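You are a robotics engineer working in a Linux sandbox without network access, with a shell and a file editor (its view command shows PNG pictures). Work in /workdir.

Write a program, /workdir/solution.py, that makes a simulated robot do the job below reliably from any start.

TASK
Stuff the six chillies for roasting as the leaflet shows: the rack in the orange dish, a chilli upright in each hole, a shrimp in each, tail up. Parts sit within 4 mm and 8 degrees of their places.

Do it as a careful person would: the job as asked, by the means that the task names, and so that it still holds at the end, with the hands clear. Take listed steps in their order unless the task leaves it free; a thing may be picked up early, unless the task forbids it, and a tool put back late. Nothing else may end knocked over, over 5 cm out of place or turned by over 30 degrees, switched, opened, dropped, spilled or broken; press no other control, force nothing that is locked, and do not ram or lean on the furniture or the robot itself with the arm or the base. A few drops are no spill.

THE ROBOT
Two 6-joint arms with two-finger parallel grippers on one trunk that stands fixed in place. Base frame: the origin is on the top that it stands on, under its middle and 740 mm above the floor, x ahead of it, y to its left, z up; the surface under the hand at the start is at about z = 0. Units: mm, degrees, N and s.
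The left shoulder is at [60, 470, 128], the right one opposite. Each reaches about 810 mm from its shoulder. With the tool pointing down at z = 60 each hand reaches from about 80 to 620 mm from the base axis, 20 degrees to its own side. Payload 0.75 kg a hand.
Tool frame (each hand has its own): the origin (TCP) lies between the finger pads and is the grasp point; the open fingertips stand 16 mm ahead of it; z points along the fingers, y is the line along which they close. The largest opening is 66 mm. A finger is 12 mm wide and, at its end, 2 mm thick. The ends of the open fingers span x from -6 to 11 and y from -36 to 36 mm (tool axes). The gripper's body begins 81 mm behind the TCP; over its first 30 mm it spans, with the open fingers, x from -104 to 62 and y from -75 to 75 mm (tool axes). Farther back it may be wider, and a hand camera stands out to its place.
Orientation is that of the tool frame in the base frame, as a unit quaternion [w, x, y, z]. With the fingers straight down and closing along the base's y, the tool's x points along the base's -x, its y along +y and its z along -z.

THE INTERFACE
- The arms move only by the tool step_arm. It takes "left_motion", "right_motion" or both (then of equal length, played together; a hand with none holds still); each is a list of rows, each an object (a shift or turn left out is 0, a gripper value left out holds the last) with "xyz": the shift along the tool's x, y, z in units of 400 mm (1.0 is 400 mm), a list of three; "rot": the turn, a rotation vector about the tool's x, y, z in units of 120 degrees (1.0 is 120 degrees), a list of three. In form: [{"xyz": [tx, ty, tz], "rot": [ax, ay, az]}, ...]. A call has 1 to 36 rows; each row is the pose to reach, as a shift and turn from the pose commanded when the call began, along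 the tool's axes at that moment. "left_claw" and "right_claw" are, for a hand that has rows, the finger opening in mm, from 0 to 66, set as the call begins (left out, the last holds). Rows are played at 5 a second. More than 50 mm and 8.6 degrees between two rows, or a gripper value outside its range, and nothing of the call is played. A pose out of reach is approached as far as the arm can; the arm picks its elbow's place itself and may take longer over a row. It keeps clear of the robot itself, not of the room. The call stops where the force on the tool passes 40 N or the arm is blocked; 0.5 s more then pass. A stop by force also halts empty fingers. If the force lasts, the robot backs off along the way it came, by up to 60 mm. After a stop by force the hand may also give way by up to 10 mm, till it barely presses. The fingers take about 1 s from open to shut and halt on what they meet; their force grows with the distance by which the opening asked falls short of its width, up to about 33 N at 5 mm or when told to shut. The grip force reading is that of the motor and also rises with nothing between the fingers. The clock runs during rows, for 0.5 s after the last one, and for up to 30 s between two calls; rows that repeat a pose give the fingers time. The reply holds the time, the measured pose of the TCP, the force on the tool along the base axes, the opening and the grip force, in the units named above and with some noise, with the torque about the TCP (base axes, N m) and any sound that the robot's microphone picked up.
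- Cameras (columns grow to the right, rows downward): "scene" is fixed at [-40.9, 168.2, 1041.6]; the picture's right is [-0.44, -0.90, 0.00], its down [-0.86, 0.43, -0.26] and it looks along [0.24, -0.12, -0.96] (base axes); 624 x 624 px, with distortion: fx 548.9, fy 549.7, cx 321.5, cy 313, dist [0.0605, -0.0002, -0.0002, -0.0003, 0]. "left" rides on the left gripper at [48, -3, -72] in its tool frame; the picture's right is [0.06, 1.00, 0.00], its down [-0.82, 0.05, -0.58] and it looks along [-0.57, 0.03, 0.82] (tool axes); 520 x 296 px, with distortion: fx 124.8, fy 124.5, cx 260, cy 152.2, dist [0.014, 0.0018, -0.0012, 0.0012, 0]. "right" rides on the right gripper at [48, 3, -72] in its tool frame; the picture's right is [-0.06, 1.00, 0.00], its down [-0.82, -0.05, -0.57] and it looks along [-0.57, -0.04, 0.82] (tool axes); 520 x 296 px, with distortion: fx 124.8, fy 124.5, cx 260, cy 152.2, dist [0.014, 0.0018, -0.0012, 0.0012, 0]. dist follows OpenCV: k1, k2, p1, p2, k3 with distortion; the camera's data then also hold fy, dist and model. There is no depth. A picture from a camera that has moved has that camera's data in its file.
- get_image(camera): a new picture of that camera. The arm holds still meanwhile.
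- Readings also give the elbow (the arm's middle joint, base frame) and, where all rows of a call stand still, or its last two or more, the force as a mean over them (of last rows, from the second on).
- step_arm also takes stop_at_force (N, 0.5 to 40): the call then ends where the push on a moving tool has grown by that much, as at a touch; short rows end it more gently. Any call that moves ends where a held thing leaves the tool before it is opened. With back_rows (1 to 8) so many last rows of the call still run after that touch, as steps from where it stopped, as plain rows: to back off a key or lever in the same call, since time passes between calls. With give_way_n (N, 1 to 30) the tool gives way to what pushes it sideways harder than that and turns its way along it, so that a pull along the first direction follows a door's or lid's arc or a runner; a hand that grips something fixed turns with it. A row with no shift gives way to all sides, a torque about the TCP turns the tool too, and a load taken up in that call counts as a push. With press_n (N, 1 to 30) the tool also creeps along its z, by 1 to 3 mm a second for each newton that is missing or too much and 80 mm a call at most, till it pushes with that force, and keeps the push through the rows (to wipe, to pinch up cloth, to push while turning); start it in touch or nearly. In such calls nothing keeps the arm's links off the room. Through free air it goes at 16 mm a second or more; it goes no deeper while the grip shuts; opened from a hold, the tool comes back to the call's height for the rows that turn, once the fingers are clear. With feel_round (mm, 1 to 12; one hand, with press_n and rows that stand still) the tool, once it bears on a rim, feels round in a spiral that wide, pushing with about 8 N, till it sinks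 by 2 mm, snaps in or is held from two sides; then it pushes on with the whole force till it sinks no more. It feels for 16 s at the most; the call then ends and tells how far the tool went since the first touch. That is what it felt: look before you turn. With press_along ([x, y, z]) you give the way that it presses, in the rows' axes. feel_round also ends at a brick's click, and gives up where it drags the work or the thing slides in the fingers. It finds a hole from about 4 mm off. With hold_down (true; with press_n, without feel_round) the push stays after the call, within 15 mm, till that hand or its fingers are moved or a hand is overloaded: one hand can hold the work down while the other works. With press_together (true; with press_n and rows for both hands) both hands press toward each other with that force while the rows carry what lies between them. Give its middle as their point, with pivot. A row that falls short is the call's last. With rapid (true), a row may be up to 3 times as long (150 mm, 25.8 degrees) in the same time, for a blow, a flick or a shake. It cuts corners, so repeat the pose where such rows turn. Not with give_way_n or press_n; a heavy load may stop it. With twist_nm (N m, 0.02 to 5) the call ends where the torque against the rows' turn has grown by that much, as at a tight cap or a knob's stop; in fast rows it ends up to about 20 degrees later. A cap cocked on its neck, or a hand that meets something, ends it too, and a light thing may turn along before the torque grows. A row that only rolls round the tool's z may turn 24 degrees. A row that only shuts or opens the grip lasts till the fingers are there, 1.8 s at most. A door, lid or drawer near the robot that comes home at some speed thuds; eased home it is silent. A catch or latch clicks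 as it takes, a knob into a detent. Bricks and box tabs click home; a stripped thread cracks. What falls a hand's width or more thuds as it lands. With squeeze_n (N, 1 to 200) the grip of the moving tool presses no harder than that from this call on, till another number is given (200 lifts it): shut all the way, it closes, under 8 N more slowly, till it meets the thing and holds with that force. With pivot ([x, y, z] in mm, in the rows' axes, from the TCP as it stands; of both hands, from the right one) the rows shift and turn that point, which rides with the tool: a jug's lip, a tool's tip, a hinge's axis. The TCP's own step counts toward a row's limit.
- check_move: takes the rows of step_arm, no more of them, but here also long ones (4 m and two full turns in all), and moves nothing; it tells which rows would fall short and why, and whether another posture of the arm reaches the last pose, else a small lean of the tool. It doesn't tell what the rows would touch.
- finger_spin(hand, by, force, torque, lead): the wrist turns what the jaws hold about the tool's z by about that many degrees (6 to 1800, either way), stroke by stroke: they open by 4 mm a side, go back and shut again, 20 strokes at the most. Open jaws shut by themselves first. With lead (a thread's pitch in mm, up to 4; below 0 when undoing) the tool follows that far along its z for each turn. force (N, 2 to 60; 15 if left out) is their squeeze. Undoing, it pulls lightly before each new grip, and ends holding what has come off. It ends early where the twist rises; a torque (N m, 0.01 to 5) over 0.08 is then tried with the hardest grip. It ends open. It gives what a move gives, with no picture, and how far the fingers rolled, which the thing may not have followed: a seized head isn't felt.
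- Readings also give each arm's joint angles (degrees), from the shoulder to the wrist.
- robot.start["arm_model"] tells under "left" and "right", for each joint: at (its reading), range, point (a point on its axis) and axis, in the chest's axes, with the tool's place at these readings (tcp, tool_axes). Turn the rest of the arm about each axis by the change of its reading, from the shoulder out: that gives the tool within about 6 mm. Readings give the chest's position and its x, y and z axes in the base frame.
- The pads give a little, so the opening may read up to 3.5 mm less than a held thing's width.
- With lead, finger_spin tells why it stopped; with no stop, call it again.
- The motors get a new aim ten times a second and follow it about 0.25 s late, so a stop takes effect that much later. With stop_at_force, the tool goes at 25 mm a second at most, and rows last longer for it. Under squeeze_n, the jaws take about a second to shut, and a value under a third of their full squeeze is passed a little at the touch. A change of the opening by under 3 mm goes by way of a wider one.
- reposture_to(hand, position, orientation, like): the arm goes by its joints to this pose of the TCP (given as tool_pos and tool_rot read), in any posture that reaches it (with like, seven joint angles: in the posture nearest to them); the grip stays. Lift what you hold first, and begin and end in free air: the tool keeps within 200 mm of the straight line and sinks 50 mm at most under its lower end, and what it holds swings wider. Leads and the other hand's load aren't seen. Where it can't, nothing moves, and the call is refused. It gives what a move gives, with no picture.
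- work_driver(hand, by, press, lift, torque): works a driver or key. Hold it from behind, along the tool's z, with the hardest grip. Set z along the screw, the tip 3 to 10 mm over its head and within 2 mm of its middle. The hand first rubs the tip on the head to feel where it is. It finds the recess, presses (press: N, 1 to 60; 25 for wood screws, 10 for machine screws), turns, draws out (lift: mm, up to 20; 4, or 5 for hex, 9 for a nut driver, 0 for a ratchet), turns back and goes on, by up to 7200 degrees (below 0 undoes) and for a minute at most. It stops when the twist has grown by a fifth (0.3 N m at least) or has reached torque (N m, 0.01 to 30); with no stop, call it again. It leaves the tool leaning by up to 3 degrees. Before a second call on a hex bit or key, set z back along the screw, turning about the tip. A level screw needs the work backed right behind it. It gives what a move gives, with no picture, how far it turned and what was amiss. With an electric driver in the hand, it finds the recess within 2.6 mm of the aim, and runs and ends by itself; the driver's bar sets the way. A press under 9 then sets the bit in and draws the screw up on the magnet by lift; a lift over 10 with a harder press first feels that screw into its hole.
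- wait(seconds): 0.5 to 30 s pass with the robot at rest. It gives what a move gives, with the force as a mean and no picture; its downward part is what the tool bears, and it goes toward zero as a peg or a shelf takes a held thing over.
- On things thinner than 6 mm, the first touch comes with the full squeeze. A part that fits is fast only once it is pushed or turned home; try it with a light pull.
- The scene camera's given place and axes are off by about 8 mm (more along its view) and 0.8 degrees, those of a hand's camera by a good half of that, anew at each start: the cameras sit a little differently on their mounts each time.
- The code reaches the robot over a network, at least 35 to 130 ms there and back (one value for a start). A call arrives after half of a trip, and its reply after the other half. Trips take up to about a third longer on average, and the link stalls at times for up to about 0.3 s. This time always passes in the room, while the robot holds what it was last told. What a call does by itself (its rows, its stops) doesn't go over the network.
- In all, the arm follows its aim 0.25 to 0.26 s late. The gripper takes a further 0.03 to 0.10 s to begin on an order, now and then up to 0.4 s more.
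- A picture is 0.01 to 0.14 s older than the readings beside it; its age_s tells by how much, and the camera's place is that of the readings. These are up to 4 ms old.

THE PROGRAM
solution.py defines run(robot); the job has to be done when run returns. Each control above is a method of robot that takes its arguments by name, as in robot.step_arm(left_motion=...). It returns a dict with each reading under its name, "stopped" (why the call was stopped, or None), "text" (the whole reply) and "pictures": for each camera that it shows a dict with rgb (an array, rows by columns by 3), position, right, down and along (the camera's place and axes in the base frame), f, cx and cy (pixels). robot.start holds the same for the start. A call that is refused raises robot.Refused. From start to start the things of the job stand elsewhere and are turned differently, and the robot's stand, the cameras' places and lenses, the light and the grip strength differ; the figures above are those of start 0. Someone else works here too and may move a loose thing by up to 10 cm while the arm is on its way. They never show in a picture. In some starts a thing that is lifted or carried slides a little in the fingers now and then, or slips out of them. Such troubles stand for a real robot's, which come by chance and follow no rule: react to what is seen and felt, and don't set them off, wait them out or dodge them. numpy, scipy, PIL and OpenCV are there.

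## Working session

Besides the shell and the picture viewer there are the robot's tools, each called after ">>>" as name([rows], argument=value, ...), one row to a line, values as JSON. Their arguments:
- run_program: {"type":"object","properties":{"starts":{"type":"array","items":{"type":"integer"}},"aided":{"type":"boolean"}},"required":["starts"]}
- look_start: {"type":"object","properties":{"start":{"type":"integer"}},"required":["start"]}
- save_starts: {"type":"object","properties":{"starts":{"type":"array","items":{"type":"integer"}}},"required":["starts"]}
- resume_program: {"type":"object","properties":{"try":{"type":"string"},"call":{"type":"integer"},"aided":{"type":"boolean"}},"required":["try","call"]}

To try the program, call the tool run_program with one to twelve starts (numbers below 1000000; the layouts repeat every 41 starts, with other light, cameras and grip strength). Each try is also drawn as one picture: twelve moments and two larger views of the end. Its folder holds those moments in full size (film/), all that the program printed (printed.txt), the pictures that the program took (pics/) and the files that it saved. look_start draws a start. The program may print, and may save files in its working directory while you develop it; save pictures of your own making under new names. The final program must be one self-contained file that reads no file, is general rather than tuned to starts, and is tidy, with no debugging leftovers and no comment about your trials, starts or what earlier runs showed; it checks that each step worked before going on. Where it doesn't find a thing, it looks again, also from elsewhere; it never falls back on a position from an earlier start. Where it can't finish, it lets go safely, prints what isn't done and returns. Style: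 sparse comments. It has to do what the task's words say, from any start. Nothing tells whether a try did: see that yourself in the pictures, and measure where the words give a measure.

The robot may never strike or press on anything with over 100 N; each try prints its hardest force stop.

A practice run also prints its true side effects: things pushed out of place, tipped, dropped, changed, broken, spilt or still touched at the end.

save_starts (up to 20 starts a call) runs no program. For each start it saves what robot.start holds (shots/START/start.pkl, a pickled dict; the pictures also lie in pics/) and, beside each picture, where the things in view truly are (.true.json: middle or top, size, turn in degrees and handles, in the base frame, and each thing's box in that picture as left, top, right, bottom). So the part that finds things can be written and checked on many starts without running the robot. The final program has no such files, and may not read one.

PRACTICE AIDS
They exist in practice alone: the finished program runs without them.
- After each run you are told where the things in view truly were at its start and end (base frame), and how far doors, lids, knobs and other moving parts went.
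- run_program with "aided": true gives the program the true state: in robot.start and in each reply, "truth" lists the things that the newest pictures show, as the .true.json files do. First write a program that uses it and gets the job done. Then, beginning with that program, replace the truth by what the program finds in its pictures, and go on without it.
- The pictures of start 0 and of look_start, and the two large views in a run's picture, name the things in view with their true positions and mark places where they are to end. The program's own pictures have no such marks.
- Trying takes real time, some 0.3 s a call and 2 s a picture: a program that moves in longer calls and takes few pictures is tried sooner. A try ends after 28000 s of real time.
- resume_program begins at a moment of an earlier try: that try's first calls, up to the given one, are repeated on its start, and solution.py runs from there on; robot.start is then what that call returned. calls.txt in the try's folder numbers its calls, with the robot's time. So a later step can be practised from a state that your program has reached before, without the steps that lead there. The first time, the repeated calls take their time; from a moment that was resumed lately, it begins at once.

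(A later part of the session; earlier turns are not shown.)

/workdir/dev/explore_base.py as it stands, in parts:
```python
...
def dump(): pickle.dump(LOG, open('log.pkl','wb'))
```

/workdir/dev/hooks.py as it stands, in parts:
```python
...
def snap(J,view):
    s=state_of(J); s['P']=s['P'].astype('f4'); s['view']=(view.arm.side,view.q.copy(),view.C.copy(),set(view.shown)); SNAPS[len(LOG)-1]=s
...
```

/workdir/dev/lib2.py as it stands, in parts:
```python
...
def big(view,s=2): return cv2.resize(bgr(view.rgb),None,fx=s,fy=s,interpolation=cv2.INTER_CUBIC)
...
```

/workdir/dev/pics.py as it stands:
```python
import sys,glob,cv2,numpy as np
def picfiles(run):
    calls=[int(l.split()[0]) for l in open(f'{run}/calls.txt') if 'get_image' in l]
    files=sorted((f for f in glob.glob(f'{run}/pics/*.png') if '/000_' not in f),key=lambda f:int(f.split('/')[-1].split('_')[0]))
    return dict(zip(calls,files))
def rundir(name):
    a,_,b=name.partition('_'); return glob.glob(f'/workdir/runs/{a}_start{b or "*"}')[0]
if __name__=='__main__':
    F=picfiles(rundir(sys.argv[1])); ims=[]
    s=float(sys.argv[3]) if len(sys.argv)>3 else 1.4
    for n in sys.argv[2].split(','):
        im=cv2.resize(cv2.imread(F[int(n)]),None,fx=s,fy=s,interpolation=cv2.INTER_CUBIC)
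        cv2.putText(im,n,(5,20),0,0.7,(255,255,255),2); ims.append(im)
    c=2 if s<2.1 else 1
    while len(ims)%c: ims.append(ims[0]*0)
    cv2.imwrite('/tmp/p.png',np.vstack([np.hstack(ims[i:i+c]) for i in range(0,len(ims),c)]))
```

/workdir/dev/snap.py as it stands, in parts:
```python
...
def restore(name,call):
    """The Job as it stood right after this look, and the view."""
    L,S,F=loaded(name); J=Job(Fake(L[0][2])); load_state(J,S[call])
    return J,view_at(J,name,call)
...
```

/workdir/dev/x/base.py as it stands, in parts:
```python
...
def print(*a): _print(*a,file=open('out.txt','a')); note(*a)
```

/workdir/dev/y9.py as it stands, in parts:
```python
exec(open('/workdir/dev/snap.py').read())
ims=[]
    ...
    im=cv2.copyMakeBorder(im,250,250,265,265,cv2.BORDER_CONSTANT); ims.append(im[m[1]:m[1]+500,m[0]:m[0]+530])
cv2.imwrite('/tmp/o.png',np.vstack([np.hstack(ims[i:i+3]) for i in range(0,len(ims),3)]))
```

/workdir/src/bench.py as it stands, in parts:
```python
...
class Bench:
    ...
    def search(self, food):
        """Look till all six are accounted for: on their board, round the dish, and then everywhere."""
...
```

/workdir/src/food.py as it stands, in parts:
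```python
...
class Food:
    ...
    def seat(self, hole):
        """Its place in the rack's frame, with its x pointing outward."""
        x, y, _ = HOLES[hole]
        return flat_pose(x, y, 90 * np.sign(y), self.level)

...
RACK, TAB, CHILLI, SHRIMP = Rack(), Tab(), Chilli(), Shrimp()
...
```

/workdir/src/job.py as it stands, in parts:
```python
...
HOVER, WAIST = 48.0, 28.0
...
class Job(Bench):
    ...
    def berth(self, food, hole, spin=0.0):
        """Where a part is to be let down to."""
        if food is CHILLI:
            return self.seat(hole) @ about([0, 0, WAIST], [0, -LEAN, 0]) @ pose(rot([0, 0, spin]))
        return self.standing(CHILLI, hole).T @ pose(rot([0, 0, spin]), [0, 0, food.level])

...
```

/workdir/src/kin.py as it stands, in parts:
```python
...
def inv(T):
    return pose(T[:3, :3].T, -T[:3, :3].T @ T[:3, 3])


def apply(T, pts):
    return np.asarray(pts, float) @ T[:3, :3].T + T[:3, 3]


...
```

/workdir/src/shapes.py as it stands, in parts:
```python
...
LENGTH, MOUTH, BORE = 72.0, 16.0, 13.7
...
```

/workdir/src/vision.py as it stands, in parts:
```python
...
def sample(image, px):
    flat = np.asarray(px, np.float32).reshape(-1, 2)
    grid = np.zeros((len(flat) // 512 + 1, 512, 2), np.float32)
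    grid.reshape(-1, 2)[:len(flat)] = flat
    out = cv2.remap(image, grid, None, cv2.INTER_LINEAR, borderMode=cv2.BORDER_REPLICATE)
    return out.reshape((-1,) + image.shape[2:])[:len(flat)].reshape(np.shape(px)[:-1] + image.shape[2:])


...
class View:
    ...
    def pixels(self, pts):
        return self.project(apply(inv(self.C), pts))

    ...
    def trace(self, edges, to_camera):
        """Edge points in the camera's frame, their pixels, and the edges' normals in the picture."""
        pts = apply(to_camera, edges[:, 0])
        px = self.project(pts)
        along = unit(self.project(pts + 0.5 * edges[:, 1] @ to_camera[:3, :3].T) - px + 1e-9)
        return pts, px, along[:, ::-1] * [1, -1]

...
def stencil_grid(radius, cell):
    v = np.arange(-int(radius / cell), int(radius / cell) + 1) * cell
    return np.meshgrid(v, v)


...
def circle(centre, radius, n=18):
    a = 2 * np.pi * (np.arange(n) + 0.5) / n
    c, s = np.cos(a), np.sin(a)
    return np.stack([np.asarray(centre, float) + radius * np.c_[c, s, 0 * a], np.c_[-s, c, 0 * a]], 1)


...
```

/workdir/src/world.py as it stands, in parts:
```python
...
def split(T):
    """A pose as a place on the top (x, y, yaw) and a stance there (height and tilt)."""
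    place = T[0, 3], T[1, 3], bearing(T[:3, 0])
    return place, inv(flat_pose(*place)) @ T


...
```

```bash
cd /workdir; for r in 029_start10; do echo == $r; grep -E '#insp|nestle|#misfit|#mouth|SETBACK' runs/$r/trace.txt | cut -c1-190 | head -90; done
```

```text
== 029_start10
  80   143s  #misfit 1.25 R0,-1,0
 106   183s  #insp 2 R0,-1,0  C t5 z40 || C[-0.9 -4.2]
 128   221s  #insp 1 R0,-1,0  C t1 z40 || C[0.6 0.5]
 150   259s  #insp 0 R-1,-1,0  C t2 z40 || C[-1.2 -0.2]
 174   298s  #insp 5 R-1,-1,0  C t2 z40 || C[-0.9 -1.8]
 195   336s  #insp 4 R-1,-1,0  C t3 z40 || C[-1.6 -2. ]
 235   408s  #insp 3 R-1,-1,0  C t2 z40 || C[-0.2 -0.4]
 241   424s  #misfit 1.06 R-1,-1,0
 272   476s  #insp 0 R-1,-1,0  C t1 z40 | S t13 spin4 out1.5 sd-7.4 z71 || C[-1.3  2.4] S[-12.9  -6.2   3.3] c[1.9 6.8 2. ] r-8.6 h[ 5.4 -1.6  1.3]
 296   521s  #insp 1 R-1,-1,0  C t1 z40 | S t13 spin1 out4.9 sd-4.3 z69 || C[-0.8  2.4] S[-14.2   0.7  -0.1] c[ 4.3  3.5 -0.2] r-1.6 h[ 3.6 -4.3  1.1]
 319   566s  #insp 2 R-1,-1,0  C t4 z40 | S t18 spin2 out-5.4 sd-5.3 z75 || C[-3.4 -1.9] S[ -8.  -17.7  -0.2] c[-5.6  4.   5.7] r-15.7 h[ 5.2 -1.2  1.8]
 343   616s  #insp 3 R-1,-1,0  C t5 z40 | S t16 spin146 out-39.8 sd5.5 z70 || C[ 1.2 -4.1] S[ -4.4 -21.4 145.6] c[-39.6   6.3  -0.4] r-18.2 h[-1.8  4.6  0.5]
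 343   616s  nestle 3
 354   648s   #mouth 3 R-1,-1,0  C t5 z40 | S t6 spin14 out-5.4 sd5.3 z76 || [-0.8  0.9] n10,q0.47,1mm,1d n11,q0.43,0mm,0d True
 360   655s   #mouth 3 R0,-1,0  C t5 z40 | S t6 spin15 out-4.4 sd5.4 z76 || [-1.3  1.5] n10,q0.52,1mm,2d n10,q0.62,0mm,0d True
 367   663s   #mouth 3 R1,-1,-1  C t5 z40 | S t6 spin16 out-2.4 sd5.3 z76 || [-2.6 -0.9] n9,q0.42,0mm,1d n9,q0.34,0mm,1d True
 377   674s   #mouth 3 R2,-1,-1  C t4 z40 | S t6 spin15 out-2.4 sd5.3 z76 || [-0.8 -0.3] n8,q0.11,0mm,1d n8,q0.11,0mm,1d True
 384   682s   #mouth 3 R4,-1,-2  C t5 z40 | S t6 spin15 out-1.5 sd6.1 z76 || [-0.6  0.7] n7,q0.29,1mm,1d n8,q0.15,0mm,0d True
 395   695s   #mouth 3 R5,-2,0  C t1 z40 | S t6 spin13 out-0.1 sd3.7 z76 || [-2.8 -1.9] n11,q0.64,1mm,2d n11,q0.64,0mm,1d True
 407   709s   #mouth 3 R6,-3,0  C t1 z40 | S t7 spin14 out-2.2 sd4.4 z77 || [0.3 0. ] n7,q0.93,1mm,3d n8,q0.82,0mm,0d True
 420   729s  #insp 3 R6,-3,0  C t3 z40 | S t10 spin14 out5.8 sd4.6 z67 || C[1.  3.6] S[ 0.8  9.9 15.2] c[ 5.4  5.2 -2.4] r6.4 h[0.4 0.3 1.1]
 420   729s  nestle 3
 434   756s   #mouth 3 R6,-3,0  C t0 z40 | S t6 spin-1 out-2.6 sd0.3 z75 || [0.2 0.7] n15,q0.69,1mm,3d n15,q0.69,0mm,0d True
 440   762s   #mouth 3 R6,-3,0  C t6 z40 | S t6 spin0 out-2.6 sd0.3 z75 || [-3.1 -0.2] n14,q0.34,1mm,1d n10,q0.36,0mm,1d True
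 449   772s   #mouth 3 R6,-3,0  C t7 z40 | S t6 spin-1 out-3.6 sd0.1 z75 || [-3.2  0.6] n16,q0.42,0mm,1d n14,q0.53,0mm,1d True
 462   786s   #mouth 3 R6,-3,0  C t6 z40 | S t6 spin-1 out-1.4 sd-0.6 z74 || [ 1.  -0.6] n14,q0.32,1mm,3d n13,q0.38,0mm,1d True
 470   794s   #mouth 3 R6,-3,0  C t7 z40 | S t6 spin0 out-1.4 sd-0.6 z75 || [ 0.6 -0.6] n15,q0.37,1mm,2d n14,q0.37,0mm,1d True
 483   809s   #mouth 3 R6,-3,0  C t0 z40 | S t6 spin0 out-1.6 sd0.4 z76 || [0.8 0.2] n12,q0.82,1mm,3d n12,q0.82,0mm,0d True
 494   821s   #mouth 3 R6,-3,0  C t1 z40 | S t11 spin0 out-1.4 sd-0.6 z77 || [0.  0.8] n13,q0.80,1mm,2d n13,q0.86,0mm,0d True
 508   843s  #insp 3 R6,-3,0  C t0 z40 | S t7 spin2 out5.3 sd1.5 z68 || C[-0.9  2.5] S[-0.4  6.6  2.9] c[ 5.9  2.3 -1.9] r4.1 h[2.1 1.  0.5]
 535   896s  #insp 4 R6,-3,0  C t5 z40 | S t14 spin133 out-37.0 sd13.7 z68 || C[-2.9 -4. ] S[-12.4 -14.2 131.6] c[-37.3  14.6  -1.4] r-15.5 h[0.7 4.4 1.3]
 535   896s  nestle 4
 546   918s   #mouth 4 R6,-3,0  C t5 z40 | S t4 spin3 out-3.6 sd0.8 z75 || [-3.7  0.3] n9,q0.37,1mm,1d n8,q0.31,0mm,1d True
 560   938s  #insp 4 R6,-3,0  C t4 z40 | S t4 spin3 out-3.4 sd-0.2 z71 || C[ 0.4 -3.9] S[-1.8 -5.6  3.8] c[-2.5 -0.2  3. ] r-1.7 h[ 1.2 -2.2  1.4]
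 587   984s  #insp 5 R6,-3,0  C t4 z40 | S t14 spin86 out-22.9 sd20.7 z70 || C[-3.6 -3.2] S[-10.4  -9.8  84.4] c[-23.8  21.1   0.5] r-9.9 h[0.1 2.2 1.4]
 587   984s  nestle 5
 600  1006s   #mouth 5 R6,-3,0  C t5 z40 | S t6 spin2 out-2.3 sd-0.3 z75 || [-0.2 -1.1] n11,q0.34,1mm,2d n7,q0.40,0mm,0d True
 607  1013s   #mouth 5 R6,-3,0  C t5 z40 | S t6 spin3 out-2.6 sd1.7 z74 || [-0.7  0.2] n10,q0.38,0mm,1d n7,q0.40,1mm,1d True
 614  1021s   #mouth 5 R6,-3,0  C t6 z40 | S t6 spin2 out-2.3 sd-0.3 z76 || [-0.1 -0.9] n10,q0.26,1mm,1d n9,q0.29,1mm,1d True
 621  1029s   #mouth 5 R6,-3,0  C t7 z40 | S t6 spin2 out-1.5 sd0.8 z75 || [-0.1 -2.5] n7,q0.14,1mm,2d n10,q0.35,1mm,2d True
 632  1041s   #mouth 5 R6,-3,0  C t4 z40 | S t6 spin3 out-3.5 sd0.5 z74 || [-2.7 -0.7] n11,q0.78,0mm,1d n11,q0.78,0mm,0d True
 642  1053s   #mouth 5 R5,-3,0  C t0 z40 | S t9 spin1 out-1.2 sd-1.1 z76 || [-1.9 -1.3] n8,q0.45,1mm,1d n6,q0.32,0mm,1d True
 652  1065s   #mouth 5 R5,-3,0  C t0 z40 | S t7 spin2 out-1.5 sd-0.1 z75 || [0.6 0.1] n11,q0.69,1mm,3d n8,q0.69,0mm,0d True
 665  1085s  #insp 5 R5,-3,0  C t1 z40 | S t9 spin1 out4.9 sd-2.2 z67 || C[0.5 2.5] S[1.7 8.8 2.5] c[ 5.5 -1.4 -2.2] r6.3 h[ 0.5 -1.3  1. ]
 670  1096s  #misfit 6.33 R5,-3,0
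 692  1132s  #misfit 2.60 R1,-1,-2
 714  1174s  #misfit 0.13 R0,0,-1
 718  1181s  #insp 0 R0,0,-1  C t3 z40 | S t12 spin1 out4.1 sd-3.7 z68 || C[-2.3  1.1] S[-8.2  8.1  1.3] c[ 4.1  2.8 -2.4] r6.9 h[-0.3 -2.3  0.6]
 722  1190s  #insp 1 R0,0,-1  C t3 z40 | S t14 spin12 out2.2 sd-8.8 z68 || C[-2.9  0.4] S[-12.8   6.1  12.8] c[ 2.7  6.9 -2.2] r5.3 h[ 0.6 -4.5  0.8]
 726  1201s  #insp 2 R0,0,-1  C t4 z40 | S t13 spin6 out4.5 sd-6.4 z67 || C[-2.9  1.8] S[-9.1  7.7  7. ] c[ 4.8  5.4 -2.6] r5.7 h[ 0.9 -2.2  0.6]
 730  1210s  #insp 3 R0,0,-1  C t7 z40 | S t14 spin0 out8.6 sd-0.0 z65 || C[-0.2  6.3] S[-1.4 13.5 -1.7] c[ 7.6  0.1 -4.4] r7.1 h[-0.  -0.   0.7]
 734  1222s  #insp 4 R0,0,-1  C t6 z40 | S t14 spin6 out5.9 sd-1.7 z66 || C[3.2 4.5] S[ 1.4 13.8  3.5] c[ 6.3 -1.8 -3.7] r9.5 h[-1.4 -2.   1.6]
 738  1231s  #insp 5 R0,0,-1  C t6 z40 | S t15 spin0 out6.2 sd-3.0 z65 || C[1.4 6. ] S[-0.6 14.5 -1.2] c[ 6.9 -3.1 -4.3] r8.5 h[-1.3 -2.8  1.2]
 742  1238s   #insp 0 R0,0,-1  C t3 z40 | S t12 spin1 out4.1 sd-3.7 z68 || C[-2.2  0.9] S[-8.1  8.1  1.3] c[ 4.1  2.9 -2.1] r7.1 h[-0.3 -2.1  1. ]
 742  1238s  nestle 0
 752  1257s   #mouth 0 R0,0,-1  C t2 z40 | S t6 spin-1 out-3.5 sd-0.5 z76 || [ 0.  -0.6] n14,q0.64,1mm,2d n14,q0.69,0mm,0d True
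 760  1265s   #mouth 0 R0,0,-1  C t6 z40 | S t5 spin0 out-3.5 sd-0.5 z75 || [-4.  -0.4] n16,q0.48,1mm,2d n15,q0.61,0mm,1d True
 772  1283s   #insp 0 R0,0,-1  C t5 z40 | S t5 spin0 out-2.6 sd-1.7 z71 || C[ 0.1 -3.7] S[-0.5 -5.  -0.4] c[-1.4  0.4  1.2] r-1.4 h[ 1.8  0.2 -0.4]
 772  1283s   nestle 1
 789  1308s    #mouth 1 R0,2,0  C t2 z40 | S t4 spin0 out-3.3 sd1.9 z75 || [-1.9  0.2] n15,q0.79,0mm,1d n16,q0.75,0mm,1d True
 797  1317s    #mouth 1 R0,2,0  C t4 z40 | S t5 spin1 out-2.6 sd-0.2 z75 || [-0.3  1.7] n13,q0.42,1mm,3d n12,q0.52,0mm,0d True
 810  1331s    #mouth 1 R0,2,0  C t5 z40 | S t5 spin1 out-1.6 sd-0.3 z77 || [-0.8  1.4] n14,q0.35,1mm,2d n14,q0.36,0mm,0d True
 817  1339s    #mouth 1 R0,2,0  C t5 z40 | S t6 spin1 out-1.5 sd0.7 z76 || [-0.5  1.9] n12,q0.53,1mm,3d n11,q0.72,0mm,0d True
 830  1354s    #mouth 1 R-2,1,0  C t2 z40 | S t5 spin1 out-0.8 sd-1.5 z74 || [-1.3 -0.3] n12,q0.69,0mm,1d n12,q0.81,0mm,0d True
 837  1363s    #mouth 1 R-5,2,0  C t1 z40 | S t6 spin1 out1.5 sd0.3 z76 || [0.2 0.1] n9,q0.82,1mm,2d n10,q0.81,0mm,0d True
 848  1376s    #mouth 1 R-6,2,0  C t0 z40 | S t7 spin1 out0.5 sd0.4 z77 || [-0.1  1.1] n12,q0.78,1mm,2d n13,q0.72,0mm,0d True
 862  1396s   #insp 1 R-6,2,0  C t1 z40 | S t10 spin0 out5.7 sd1.7 z67 || C[0.4 2.9] S[-0.2 10.   0.5] c[ 5.  -2.  -3.7] r7.1 h[-0.6 -2.3 -0.1]
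 866  1405s   #insp 1 R-6,2,0  C t1 z40 | S t10 spin0 out5.7 sd1.7 z67 || C[0.5 2.9] S[-0.1  9.8  1. ] c[ 5.5 -2.1 -3.1] r6.8 h[ 0.  -2.4  0.5]
 866  1405s  nestle 1
 879  1428s   #mouth 1 R-6,2,0  C t0 z40 | S t5 spin-1 out-2.5 sd0.8 z77 || [0.3 0.4] n31,q0.64,1mm,3d n31,q0.66,0mm,0d True
 885  1434s   #mouth 1 R-6,2,0  C t0 z40 | S t4 spin-1 out-2.3 sd1.8 z75 || [0.9 0.2] n31,q0.67,2mm,3d n31,q0.65,0mm,0d True
 892  1442s   #mouth 1 R-6,2,0  C t6 z40 | S t5 spin-1 out-2.3 sd1.8 z75 || [-4.6 -0.6] n25,q0.85,1mm,3d n26,q0.94,0mm,0d True
 906  1461s   #insp 1 R-6,2,0  C t6 z40 | S t6 spin-1 out-2.3 sd1.8 z72 || C[ 1.6 -4.5] S[ 1.4 -5.8 -0.7] c[-1.7 -1.8  1.9] r-1.4 h[ 2.1 -0.6  0.1]
 910  1471s   #insp 2 R-6,2,0  C t2 z40 | S t14 spin3 out4.9 sd-3.7 z67 || C[-2.3  2.3] S[-10.7   9.    3.9] c[ 4.6  3.7 -2.7] r6.7 h[-0.2 -3.5  1. ]
 910  1471s  nestle 2
 923  1491s   #mouth 2 R-6,2,0  C t0 z40 | S t4 spin1 out-2.6 sd0.4 z74 || [-2.7 -0.4] n32,q0.44,0mm,1d n32,q0.45,0mm,1d True
 926  1494s   #mouth 2 R-6,2,0  C t6 z40 | S t4 spin1 out-3.6 sd0.5 z75 || [-4.3 -0. ] n25,q0.81,1mm,3d n25,q0.90,0mm,0d True
 938  1511s   #insp 2 R-6,2,0  C t6 z40 | S t6 spin0 out-2.6 sd0.4 z72 || C[ 0.2 -5.4] S[-0.7 -6.   0.4] c[-2.4 -0.2  2. ] r-0.6 h[ 1.6 -0.7  0.1]
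 942  1521s   #insp 3 R-6,2,0  C t7 z40 | S t15 spin0 out7.3 sd1.0 z65 || C[0.1 6.5] S[ 1.4 14.7  0.1] c[ 7.6  0.6 -4.9] r8.2 h[-0.6  1.2  0.7]
 942  1521s  nestle 3
 955  1545s   #mouth 3 R-6,2,0  C t0 z40 | S t5 spin0 out-2.6 sd-0.4 z75 || [-0.5  0.4] n12,q0.62,1mm,1d n13,q0.58,0mm,0d True
 965  1555s   #mouth 3 R-6,2,0  C t7 z40 | S t4 spin0 out-2.4 sd-1.4 z76 || [-2.7  0.4] n11,q0.50,0mm,1d n12,q0.41,0mm,0d True
 970  1561s   #mouth 3 R-6,2,0  C t7 z40 | S t4 spin0 out-2.6 sd-0.4 z75 || [-2.6  0.2] n11,q0.56,0mm,0d n11,q0.50,0mm,1d True
 977  1569s   #mouth 3 R-4,2,-1  C t4 z40 | S t4 spin1 out-0.6 sd0.6 z75 || [-2.  -0.1] n12,q0.58,0mm,0d n13,q0.64,0mm,0d True
 986  1579s   #mouth 3 R-4,2,-1  C t4 z40 | S t5 spin1 out-0.6 sd0.6 z76 || [-1.8  0.4] n11,q0.63,0mm,0d n11,q0.63,0mm,0d True
 997  1592s   #mouth 3 R-3,2,-1  C t1 z40 | S t5 spin1 out0.5 sd-0.3 z75 || [-2.7  1.3] n10,q0.82,1mm,2d n10,q0.82,0mm,0d True
1003  1600s   #mouth 3 R-2,2,-2  C t0 z40 | S t5 spin1 out2.5 sd0.7 z76 || [-2.7  1.4] n10,q0.88,1mm,2d n11,q0.88,0mm,0d True
1018  1626s   #insp 3 R-2,2,-2  C t1 z40 | S t7 spin1 out6.8 sd-0.5 z68 || C[-0.   2.6] S[1.2 6.  0.5] c[ 6.1 -1.2 -1.3] r3.4 h[ 2.5 -0.8  0.9]
1018  1626s  nestle 3
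1030  1647s   #mouth 3 R-2,2,-2  C t1 z40 | S t4 spin1 out-1.2 sd-0.9 z74 || [0.5 0.2] n15,q0.79,1mm,3d n15,q0.79,0mm,0d True
```

```bash
cd /workdir; cat src/world.py | sed -n 1,75p; ls runs | cut -d_ -f1 | uniq -c | tr '\n' ' '; ls dev dev/x
```

```text
# ------------------------------------------------------------------- world

DECK, BOARD = 42.1, 8.0
HOLES = np.array([[x, y, DECK] for y in (29.0, -29.0) for x in (-57.0, 0.0, 57.0)])
HANDLE = np.vstack([segment([103, -30.3, 26], [113, -30.3, 26], 4), segment([114.4, -28, 26], [114.4, 28, 26]),
                    segment([113, 30.3, 26], [103, 30.3, 26], 4)])
EDGES = {"dish": np.vstack([rectangle(99.4, 67.6, 26.5, 12, skip=34), HANDLE, HANDLE * [-1, -1, 1], rectangle(98.6, 66.3, 3.7, 12, skip=40)]),
         "rack": np.vstack([rectangle(93, 58.1, DECK, 4, skip=27)] + [circle(hole, 15.35) for hole in HOLES]),
         "chilli board": rectangle(125, 120, BOARD, 10, spacing=8),
         "shrimp board": rectangle(125, 120.1, BOARD, 12, spacing=8)}
BOXES = {"dish": [([-100, -68, 0], [100, 68, 26.5]), ([-115, -31, 20], [115, 31, 26.5])],
         "rack": [([-93, -58, 0], [93, 58, DECK]), ([-95, -22, 0], [-91, 22, 70]), ([91, -22, 0], [95, 22, 70])],
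         "chilli board": [([-125, -120, 0], [125, 120, BOARD])],
         "shrimp board": [([-137, -120, 0], [137, 120, BOARD])]}
SILHOUETTES = ("dish", "chilli board")
SPOTS = {name: slice(42 + 3 * k, 45 + 3 * k) for k, name in enumerate(EDGES)}
ARMS = {"left": slice(0, 21), "right": slice(21, 42)}
JITTER = slice(-6, None)


def flat_stencils(name, cell):
    x, y = stencil_grid(195 if "board" in name else 140, cell)
    half = {"dish": (99, 67), "rack": (93, 58)}.get(name, (125, 120))
    out = np.maximum(np.abs(x) - half[0], np.abs(y) - half[1])
    inside, outside = (out < 0) & (out > -24), (out > 2) & (out < 22)
    if name == "rack":
        return {"pale": balanced(out < 0, outside)}
    if name == "shrimp board":
        strips = (np.abs(np.abs(x) - 131) < 9) & (np.abs(y) < 110)
        return {"white": balanced(inside, outside, 0.75), "green": balanced(strips, (np.abs(out - 6) < 9) & ~strips, 0.35)}
    return {"orange" if name == "dish" else "brown": balanced(inside, outside)}


def flat_guesses(view, name, lift=0.0, cell=4.0):
    z = EDGES[name][0, 0, 2]
    top = EDGES[name][np.abs(EDGES[name][:, 0, 2] - z) < 3]
    return view.scan(flat_stencils(name, cell), top, z + lift, cell, range(0, 180, 5), (0, -660), (680, 660), 60)


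def leaflet_guesses(view, behind, cell=4.0):
    """Where the leaflet's front meets the top."""
    x, y = stencil_grid(240, cell)
    band = np.abs(y) < 16
    stencils = {"pale": balanced(band & (y > 0) & (np.abs(x) < 210), band & ((y < 0) | (np.abs(x) > 216)))}
    hits = view.scan(stencils, segment([-205, 0, 0], [205, 0, 0], 12), 0.0, cell, range(-120, -59, 3), (behind - 60, -660), (760, 660), 60)
    return [hit for hit in hits if hit[1] > behind]


def split(T):
    """A pose as a place on the top (x, y, yaw) and a stance there (height and tilt)."""
    place = T[0, 3], T[1, 3], bearing(T[:3, 0])
    return place, inv(flat_pose(*place)) @ T


def sides_met(edges, met, least):
    """In how many of the four directions edges were met; two that only face each other count as one."""
    ways = np.round(np.arctan2(edges[met, 1, 1], edges[met, 1, 0]) / (np.pi / 2)).astype(int) % 4
    seen = np.bincount(ways, minlength=4) >= least
    return int(seen.sum()) if seen[::2].any() and seen[1::2].any() else int(seen.any())


class World:
    """One Kalman filter over the errors of both arms and the places of dish, rack and boards."""

    def __init__(self, arms):
        self.arms = arms
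        self.P = np.diag(np.r_[ERROR_SPREAD, ERROR_SPREAD, np.ones(3 * len(EDGES) + 6)] ** 2)
        self.x = np.zeros(len(self.P))
        self.stance = dict.fromkeys(EDGES, pose())
        self.known = set()

    def spot(self, name, x=None):
        return flat_pose(*(self.x if x is None else x)[SPOTS[name]]) @ self.stance[name]
      1 003       1 004       4 005       2 006       1 007       1 008       1 009       1 010       1 011       1 012       1 013      10 014       1 015       1 016       1 017       1 018       1 019       4 020       8 021       1 022       6 023       6 024       6 025       6 026       6 027       1 028       3 029 dev:
005_start0.pkl
005_start3.pkl
005_start38.pkl
005_start9.pkl
aid.py
ba.py
ba2.py
ba2_state.pkl
brief.py
build.sh
cal.pkl
e1.py
e10.py
e11.py
e12.py
e2.py
e3.py
e4.py
e5.py
e6.py
e7.py
e8.py
e9.py
errG.pkl
errfit.py
errmodel.py
events.py
explore_base.py
feas.py
finger.pkl
fingerfit.py
fric.py
held.py
held2.py
hist.py
hooks.py
insp.py
layouts.py
leaf.pkl
lib.py
lib2.py
mock.py
mont.py
pics.py
rackmove.py
rackwalk.py
replay.py
snap.py
stand_data.py
steps.py
sub.py
t.py
t1.py
t2.py
t3.py
t4.py
t5.py
t6.py
t7.py
u1.py
u2.py
u3.py
u4.py
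u5.py
u6.py
u7.py
u8.py
v0.py
v1.py
v2.py
v3.py
v4.py
w.sh
w1.py
w2.py
x
y1.py
y2.py
y3.py
y4.py
y5.py
y6.py
y7.py
y8.py
y9.py

dev/x:
base.py
e1.py
e2.py
e3.py
mk.py
pole.py
```

```bash
cd /workdir; grep -h '#insp' runs/*/trace.txt | grep -E '\| S t' | sed -E 's/.* C t([0-9]+) z[0-9]+ \| S t([0-9]+) spin(-?[0-9]+) out(-?[0-9.]+) sd(-?[0-9.]+) z([0-9]+).*/\1 \2 \3 \4 \5 \6/' | awk '$3>-12 && $3<12 && NF==6' | sort -u | awk '{k=$1" "$2; n[k]++; o[k]=o[k]" "$4} END{for(k in n) print k, n[k], substr(o[k],1,90)}' | sort -n -k1 -k2 | awk '$2<=8'
```

```text
0 1 1  4.0
0 3 12  5.1 5.1 5.3 4.6 4.7 5.0 5.1 5.2 5.3 6.0 4.5 5.2
0 4 14  6.5 4.9 5.0 5.0 5.0 5.1 5.3 6.0 6.4 4.9 5.0 6.5 4.6 6.1
0 5 12  5.0 4.5 5.0 5.9 6.0 6.0 6.0 6.1 6.1 6.5 6.0 5.6
0 6 6  5.2 5.4 5.1 6.1 7.0 6.2
0 7 25  5.4 5.5 5.7 5.7 5.9 4.8 6.1 5.7 5.5 5.8 5.9 6.0 6.0 6.0 6.0 6.1 6.2 6.5 6.9 5.8 6.0 4.8 5
0 8 11  4.8 5.4 5.6 6.1 5.3 5.7 6.0 6.0 5.6 6.1 5.3
1 1 2  2.8 1.5
1 2 3  4.3 5.0 3.7
1 3 2  4.7 3.6
1 4 13  6.0 5.9 4.7 5.0 5.0 5.1 5.8 6.0 6.0 6.0 6.1 5.0 4.8
1 5 10  5.6 5.5 5.8 5.5 5.6 6.1 6.1 6.1 6.2 6.3
1 6 9  6.0 5.3 5.6 5.9 6.0 6.1 6.1 6.2 5.5
1 7 19  5.1 5.3 6.1 6.1 5.0 5.2 5.6 5.9 6.0 6.1 6.4 6.6 5.3 5.5 5.6 6.6 6.8 6.8 6.5
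1 8 27  5.3 6.0 6.7 6.7 5.1 5.7 6.0 6.0 6.1 6.1 6.3 6.5 6.8 4.6 5.0 5.1 5.5 5.6 5.7 5.9 6.0 6.6 6
2 0 2  3.0 3.2
2 1 6  1.9 1.9 3.2 3.0 3.5 3.3
2 2 6  3.4 3.5 3.7 2.1 3.9 1.2
2 3 1  3.2
2 4 3  5.0 3.9 5.1
2 5 2  6.0 6.0
2 6 2  6.0 5.9
2 7 3  3.9 6.0 7.1
2 8 6  6.0 2.5 6.0 7.1 7.5 3.1
3 0 2  2.6 2.5
3 1 2  2.5 2.5
3 2 5  1.0 3.3 2.9 2.8 3.2
3 3 15  0.2 1.0 1.1 1.3 2.5 1.0 0.6 0.9 1.0 1.1 1.8 -0.8 0.4 0.3 -0.3
3 4 2  3.1 3.0
3 5 3  1.9 3.9 3.2
3 6 3  6.3 3.4 6.1
3 7 2  3.4 7.0
3 8 6  5.8 6.0 7.6 1.9 6.8 7.0
4 1 2  2.0 2.0
4 2 1  3.0
4 3 4  -1.0 -0.5 1.5 0.4
4 4 36  -0.3 -0.5 -0.8 -0.9 -1.0 -1.0 -1.1 0.0 0.1 0.4 1.1 -0.4 -0.5 -0.8 -1.1 0.1 -0.0 -0.7 -0.7
4 5 2  2.6 2.4
4 6 1  -1.6
4 8 6  6.6 6.6 4.1 4.7 6.0 7.0
5 3 1  0.8
5 4 3  -1.6 -0.9 -1.0
5 5 57  -0.0 -0.1 -0.6 -0.7 -0.8 -1.0 -1.1 -1.5 -1.9 -2.0 -2.6 -2.8 1.9 -0.7 -0.7 -1.8 -2.3 -2.0 
5 8 2  -0.2 2.1
6 0 1  1.2
6 1 1  0.5
6 3 3  -0.7 0.4 1.0
6 5 3  -0.0 0.4 -4.6
6 6 72  -1.0 -1.4 -1.8 -1.9 -2.0 -2.3 -2.7 -2.9 -2.9 -3.0 -3.1 -3.1 -3.2 -3.3 -3.5 -3.6 -3.7 -4.0
7 6 4  -3.5 -3.8 -4.9 -4.0
7 7 1  -4.4
```

```bash
cd /workdir; export OMP_NUM_THREADS=1; grep -c '#mouth' runs/029*/trace.txt; cat > dev/z1.py <<'E'
exec(open('/workdir/dev/snap.py').read())
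ims=[]
for a in sys.argv[1:]:
    name,call=a.split(':'); call=int(call); J,v=restore(name,call); hole=[int(l.split()[3]) for l in open(rundir(name)+'/trace.txt') if l.split()[:1]==[str(call)] and '#mouth' in l][0]
    T=J.berth(CHILLI,hole); s=7
    im=big(v,s); m=(v.pixels(apply(T,[0,0,72]))*s).astype(int)
    im=cv2.copyMakeBorder(im,250,250,265,265,cv2.BORDER_CONSTANT); im=im[m[1]:m[1]+500,m[0]:m[0]+530].copy()
    eye=apply(inv(J.seat(hole)),v.C[:3,3])
    cv2.putText(im,a+' eye %s'%np.round(eye),(5,20),0,0.6,(255,255,255),2); ims.append(im)
cv2.imwrite('/tmp/o.png',np.vstack([np.hstack(ims[i:i+3]) for i in range(0,len(ims),3)]))
E
python3 dev/z1.py 029_10:354 029_10:434 029_10:440 029_10:600 029_10:752 029_10:760 029_10:879 029_10:892 029_10:923
```

```text
runs/029_start10/trace.txt:50
runs/029_start13/trace.txt:58
runs/029_start4/trace.txt:57
```

View /tmp/o.png

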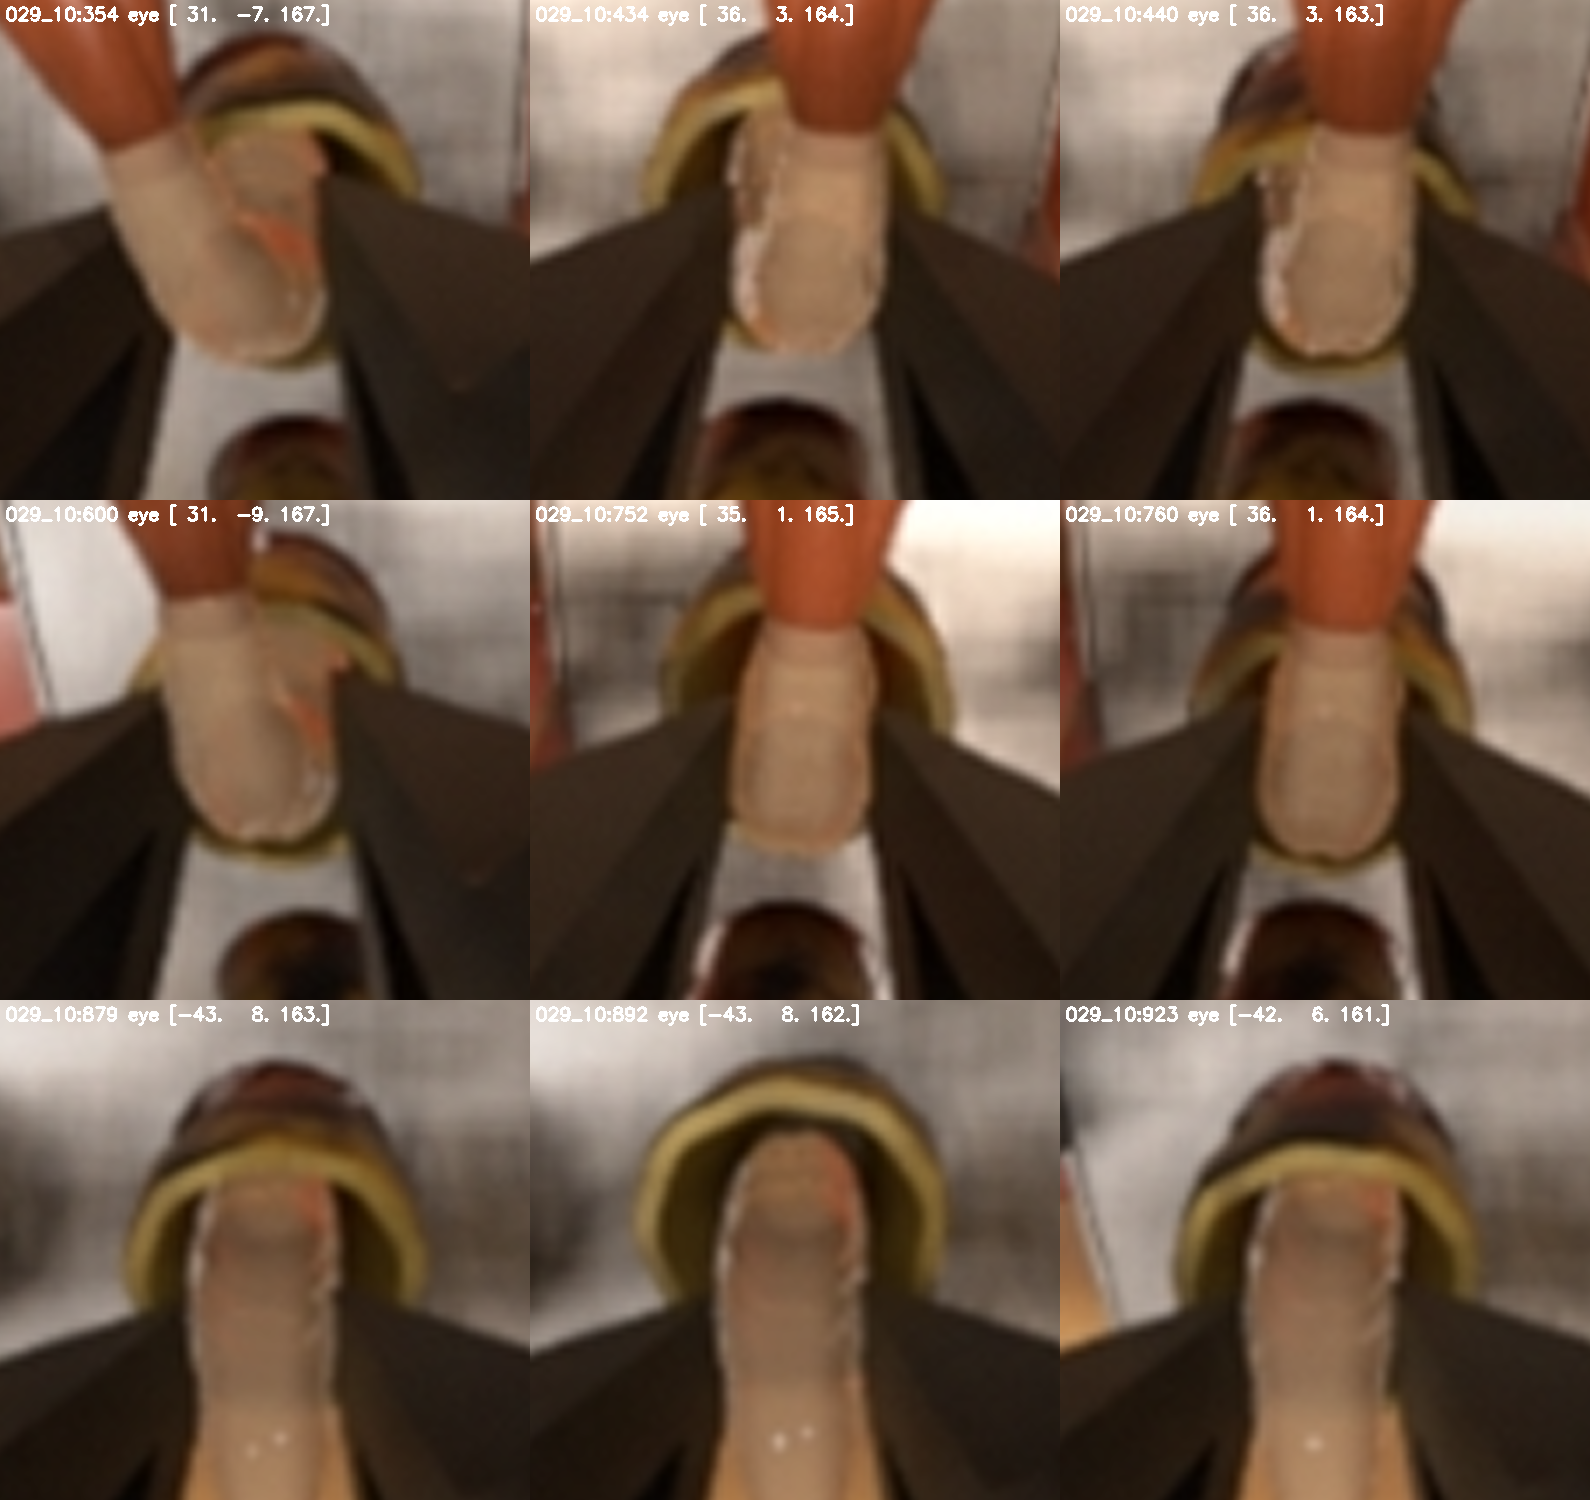

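```bash
cd /workdir; export OMP_NUM_THREADS=1; cat > dev/z2.py <<'E'
exec(open('/workdir/dev/snap.py').read())
import re
def find_mouth(view, seat, var=0):
    x, y = stencil_grid(8, 0.25)
    mouths, ways = np.c_[x.ravel(), y.ravel()][:, None], circle([0, 0, 0], 1, 40)[:, 0, :2]
    r,g,b=view.soft.transpose(2,0,1)
    tone=[(g-b),(1.5*g-0.5*r-b),(2*g-r-b)][var]*(1-view.fingers*0)
    def ring(radius):
        z = LENGTH - (mouths * ways).sum(2, keepdims=True) * radius / (LENGTH - WAIST)
        return sample(tone, view.pixels(apply(seat, np.dstack([mouths + radius * ways, z]))))
    inner,mid,outer=(ring(r) for r in (12.4,14.85,17.3))
    ridge=np.sqrt(np.maximum(mid-inner,0)*np.maximum(mid-outer,0))
    score=ridge.mean(1)
    k=score.argmax(); w=np.maximum(score-0.9*score[k],0)
    far=np.linalg.norm(mouths[:,0]-mouths[k,0],axis=1)>2
    return w@mouths[:,0]/w.sum(), score[k], score[far].max()/score[k]
if __name__=='__main__':
  rows=[]
  for name in ('029_4','029_10','029_13'):
    for l in open(rundir(name)+'/trace.txt'):
        if '#mouth' not in l: continue
        call,hole=int(l.split()[0]),int(l.split()[3]); t=int(re.search(r'C t(\d+)',l).group(1))
        J,v=restore(name,call); eye=apply(inv(J.seat(hole)),v.C[:3,3])
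        rows.append((t,name,call,eye[0],l.split()[4],[find_mouth(v,J.seat(hole),k) for k in range(3)]))
  pickle.dump(rows,open('/tmp/z2.pkl','wb'))
  for t in range(9):
    for side in (1,-1):
      R=[r for r in rows if r[0]==t and r[3]*side>0]
      if R: print(t,side,len(R),' | '.join(' '.join('%.1f'%r[5][k][0][0] for r in R[:14]) for k in (1,)))
  for k in range(3): print(k,np.percentile([r[5][k][1] for r in rows],[0,5,50,100]),np.percentile([r[5][k][2] for r in rows],[0,50,95,100]))
E
python3 dev/z2.py
```

```text
0 1 23 -1.7 -2.4 -1.8 -2.1 2.0 -1.6 1.6 1.0 -0.3 -0.0 0.1 0.6 1.9 0.7
0 -1 10 0.2 0.3 0.2 0.9 0.7 -1.6 -0.4 0.5 1.0 -1.0
1 1 12 -2.1 -0.9 -1.4 0.2 -0.2 0.2 0.1 1.1 -2.3 0.7 -0.6 -3.1
2 1 8 1.0 -2.9 -0.9 -2.0 0.1 -0.9 -1.1 0.4
2 -1 3 -1.8 -1.4 -1.2
3 1 7 -2.9 -1.2 -2.8 -3.1 -3.6 -3.4 -1.2
3 -1 3 -1.9 -2.4 -1.1
4 1 11 -3.2 -3.2 -2.7 -3.9 -3.4 -3.9 -3.3 -1.2 -3.4 -2.6 -2.5
4 -1 2 -3.4 -3.3
5 1 13 -3.5 -4.2 -3.1 -3.5 -3.6 -3.8 -2.9 -2.4 -2.9 -4.1 -3.9 -4.3 -2.8
5 -1 7 -4.1 -3.4 -3.4 -3.4 -3.5 -3.6 -4.0
6 1 33 -4.1 -4.3 -4.3 -3.8 -3.9 -3.8 -4.3 -4.2 -4.2 -4.3 -3.6 -4.4 -4.5 -4.1
6 -1 7 -3.3 -4.9 -4.5 -3.9 -4.6 -4.6 -4.4
7 1 22 -3.9 -3.6 -4.0 -3.9 -3.9 -4.6 -4.6 -4.4 -4.4 -3.9 -4.0 -4.1 -4.0 -4.0
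7 -1 4 -5.1 -5.3 -5.3 -4.9
0 [ 2.57  3.74  5.24 18.97] [0.43 0.65 0.86 0.91]
1 [ 3.24  4.11  5.46 16.39] [0.4  0.65 0.82 0.91]
2 [ 2.72  4.37  5.52 13.86] [0.4  0.65 0.81 0.9 ]
```

```bash
cd /workdir; export OMP_NUM_THREADS=1; cat dev/rackmove.py; cat dev/events.py | head -40; awk '$1>=772 && $1<=797' runs/029_start10/trace.txt | cut -c1-200
```

```text
import sys,re,numpy as np
sys.path.insert(0,'/workdir/dev')
from events import *
from collections import defaultdict
def named(name):
    """phase per call inside nestle, by order of reaches after the closing grip"""
    ph={}; top=None; k=0; hole=""
    for line in open(rundir(name)+'/trace.txt'):
        m=re.match(r'\s*(\d+)\s+\d+s\s+(\S+)\s*(\S*)',line)
        if not m: continue
        i,w=int(m[1]),m[2]
        if w in('nestle','nudge_rack','fetch','inspect','deliver','straighten','lift_out','seat_rack'): top=w; k=0; hole=m[3]
        if w in('reach','grip','travel','look'): k+=w=='reach'; ph.setdefault(i,(f'{top}.{w}{k if w=="reach" else m[3] if w=="grip" else ""}',hole))
    return ph
if __name__=='__main__':
  A=defaultdict(list)
  for name in sys.argv[1:]:
    L,S=states(name); ph=named(name); keys=sorted(ph)
    for a,b in zip(keys,keys[1:]):
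        if 'rack' in S[a] and 'rack' in S[b] and S[a]['rack'][2]==39:
            d=np.subtract(S[b]['rack'],S[a]['rack']); p,h=ph[b]
            s=(1 if int(h)<3 else -1) if h.isdigit() else 1
            A[p].append([s*d[0],d[1],d[3]])
  for p in sorted(A):
    v=np.array(A[p])
    if np.abs(v).sum()>0: print(f'{p:22s} n{len(v):4d} mean out {v[:,0].mean():5.2f} |x| {np.abs(v[:,0]).mean():.2f} |y| {np.abs(v[:,1]).mean():.2f} |yaw| {np.abs(v[:,2]).mean():.2f}  >=2mm: {(np.abs(v[:,:2]).max(1)>=2).sum()}')
import sys,pickle,re,numpy as np
sys.path.insert(0,'/workdir/dev')
from pics import rundir
HX=[(hx,hy) for hy in(29,-29) for hx in(-57,0,57)]
def states(name):
    L=pickle.load(open(rundir(name)+'/log.pkl','rb')); rack=None; out=[]
    for i,(n,k,d) in enumerate(L):
        T=d.get('truth') or []; s={}
        r=[t for t in T if t['name']=='chilli rack']
        if r: rack=r[0]; s['rack']=(*rack['centre'],rack['yaw'],rack['tilt'])
        out.append(s)
        if rack is None or abs(rack['centre'][2]-39)>1: continue
        a=np.radians(rack['yaw']); X=np.array([np.cos(a),np.sin(a)]); X*=np.sign(-X[1]); Y=np.array([-X[1],X[0]])
        for t in T:
            c=np.array(t['centre']); p=c[:2]-rack['centre'][:2]; x,y=p@X,p@Y
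            if t['name'][0] in 'hw' and abs(x)<95 and abs(y)<75 and 30<c[2]<85 and t['tilt']<30:
                if t['name'][0]=='h': h=int(np.argmin([np.hypot(x-hx,y-hy) for hx,hy in HX])); s['c',h]=(t['tilt'],)
                else:
                    w=np.radians(t['yaw']); q=p-22*np.array([np.cos(w),np.sin(w)]); h=int(np.argmin([np.hypot(q@X-hx,q@Y-hy) for hx,hy in HX]))
                    s['s',h]=(t['tilt'],round((1 if h<3 else -1)*y-47,1),c[2])
    return L,out
def phases(name):
    ph={}; hole=None; k=0; top=''
    for line in open(rundir(name)+'/trace.txt'):
        m=re.match(r'\s*(\d+)\s+\d+s\s+(\S+)\s*(\S*)',line)
        if not m: continue
        i,w=int(m[1]),m[2]
        if w in('nestle','nudge_rack','fetch','inspect','deliver','straighten','lift_out','seat_rack'): top=w+(m[3] if w in('nestle','inspect') else ''); k=0
        if w in('reach','grip','travel','look'): k+=w=='reach'; ph.setdefault(i,f'{top}.{w}{k if w=="reach" else m[3] if w=="grip" else ""}')
    return ph
if __name__=='__main__':
  from collections import Counter
  C=Counter()
  for name in sys.argv[1:]:
    L,S=states(name); ph=phases(name); keys=sorted(ph); last={}; print(name)
    for i,s in enumerate(S):
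        p=ph[next((k for k in keys if k>=i),keys[-1])]
        for h in range(6):
            if ('s',h) in s:
                cur=s['s',h]; b=last.get(h)
 772  1283s     look left [220.  -25.3 146.9] ra[ 7.5 -0.7  0.3] sh[ 6.9 -1.3 -0.1]  0.0s
 772  1283s   fits n75,q0.95,1mm,1d n75,q0.95,0mm,0d n75,q0.95,0mm,0d n117,q0.88,2mm,2d n117,q0.91,0mm,0d n117,q0.91,0mm,0d
 772  1283s   #insp 0 R0,0,-1  C t5 z40 | S t5 spin0 out-2.6 sd-1.7 z71 || C[ 0.1 -3.7] S[-0.5 -5.  -0.4] c[-1.4  0.4  1.2] r-1.4 h[ 1.8  0.2 -0.4]
 772  1283s   stands chilli [227.2 -26.7  40. ] err [ 7.2 -0.7 -0. ] tilt 3.7/5 yaw -9/153.0 posture [ 0.1 -3.7 -0. ] [-1. -0. -0.]
 772  1283s   stands shrimp [244.2 -28.9  70.7] err [ 8.2 -1.9 -0.3] tilt 5.1/5 yaw -9/-9.0 posture [-0.5 -5.  -0.4] [-1.4  0.4  1.2]
 772  1283s  crooked 0 shrimp False [-0.5 -5.  -0.4] [-1.4  0.4  1.2]
 772  1283s fill chilli 1
 772  1283s set_right 1 0.00
 772  1283s  fill shrimp 1
 772  1283s   nestle 1
 772  1283s    regrip <shrimp 1 [240.6 -79.3  67.3]> _
 772  1283s     plan_regrip Plan(-4,left,<shrimp 1 [240.6 -79.3  67.3]>) 1.0s
 772  1283s     close_on left <shrimp 1 [240.6 -79.3  67.3]> @[ 1.1  0.  60. ] _ _
 773  1290s      travel left [  70.   40.   48.    9.   86. -106.] 0.1s
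 774  1290s      look left [227.4 -73.7 145.1] ra[ 7.4 -0.7  0.3] sh[ 6.9 -1.3 -0.1]  0.0s
 775  1292s      grip 32 -> 31.9
 776  1293s      reach [227.  -74.3 116.6] miss [-1.2  1.1 -1.2] F [ 0.6 -0.5 -0.2] o 31.9
 778  1296s      reach [227.  -74.3  96.6] miss [ 0.4 -0.2 -0.5] F [-0.5 -1.5  0.8] o 31.9
 779  1298s      grip 0 15 -> 13.6
 783  1303s    reach [215.4 -82.1 101.2] miss [-0.9  0.8 -0.9] F [-2.5  5.1 -1.6] o 13.6
 788  1308s    reach [216.3 -82.6 100.3] miss [-1.1 -0.2  0.1] F [ 1.2 -5.4  0.9] o 13.6
 789  1308s     look left [215.9 -82.6 100.2] ra[ 8.  -2.5  0.4] sh[ 6.9 -1.3 -0.1]  0.1s
 789  1308s    #mouth 1 R0,2,0  C t2 z40 | S t4 spin0 out-3.3 sd1.9 z75 || [-1.9  0.2] n15,q0.79,0mm,1d n16,q0.75,0mm,1d True
 795  1315s    reach [208.  -81.6 100.2] miss [-0.2 -0.1  1.1] F [-0.7  5.  -0.4] o 13.6
 796  1317s    reach [216.9 -82.  100.3] miss [ 0.   0.3 -0.1] F [-0.7  5.9 -1. ] o 13.6
 797  1317s     look left [217.  -81.5 100. ] ra[ 7.9 -2.6  0.4] sh[ 7.  -1.4 -0.1]  0.0s
 797  1317s    #mouth 1 R0,2,0  C t4 z40 | S t5 spin1 out-2.6 sd-0.2 z75 || [-0.3  1.7] n13,q0.42,1mm,3d n12,q0.52,0mm,0d True
```

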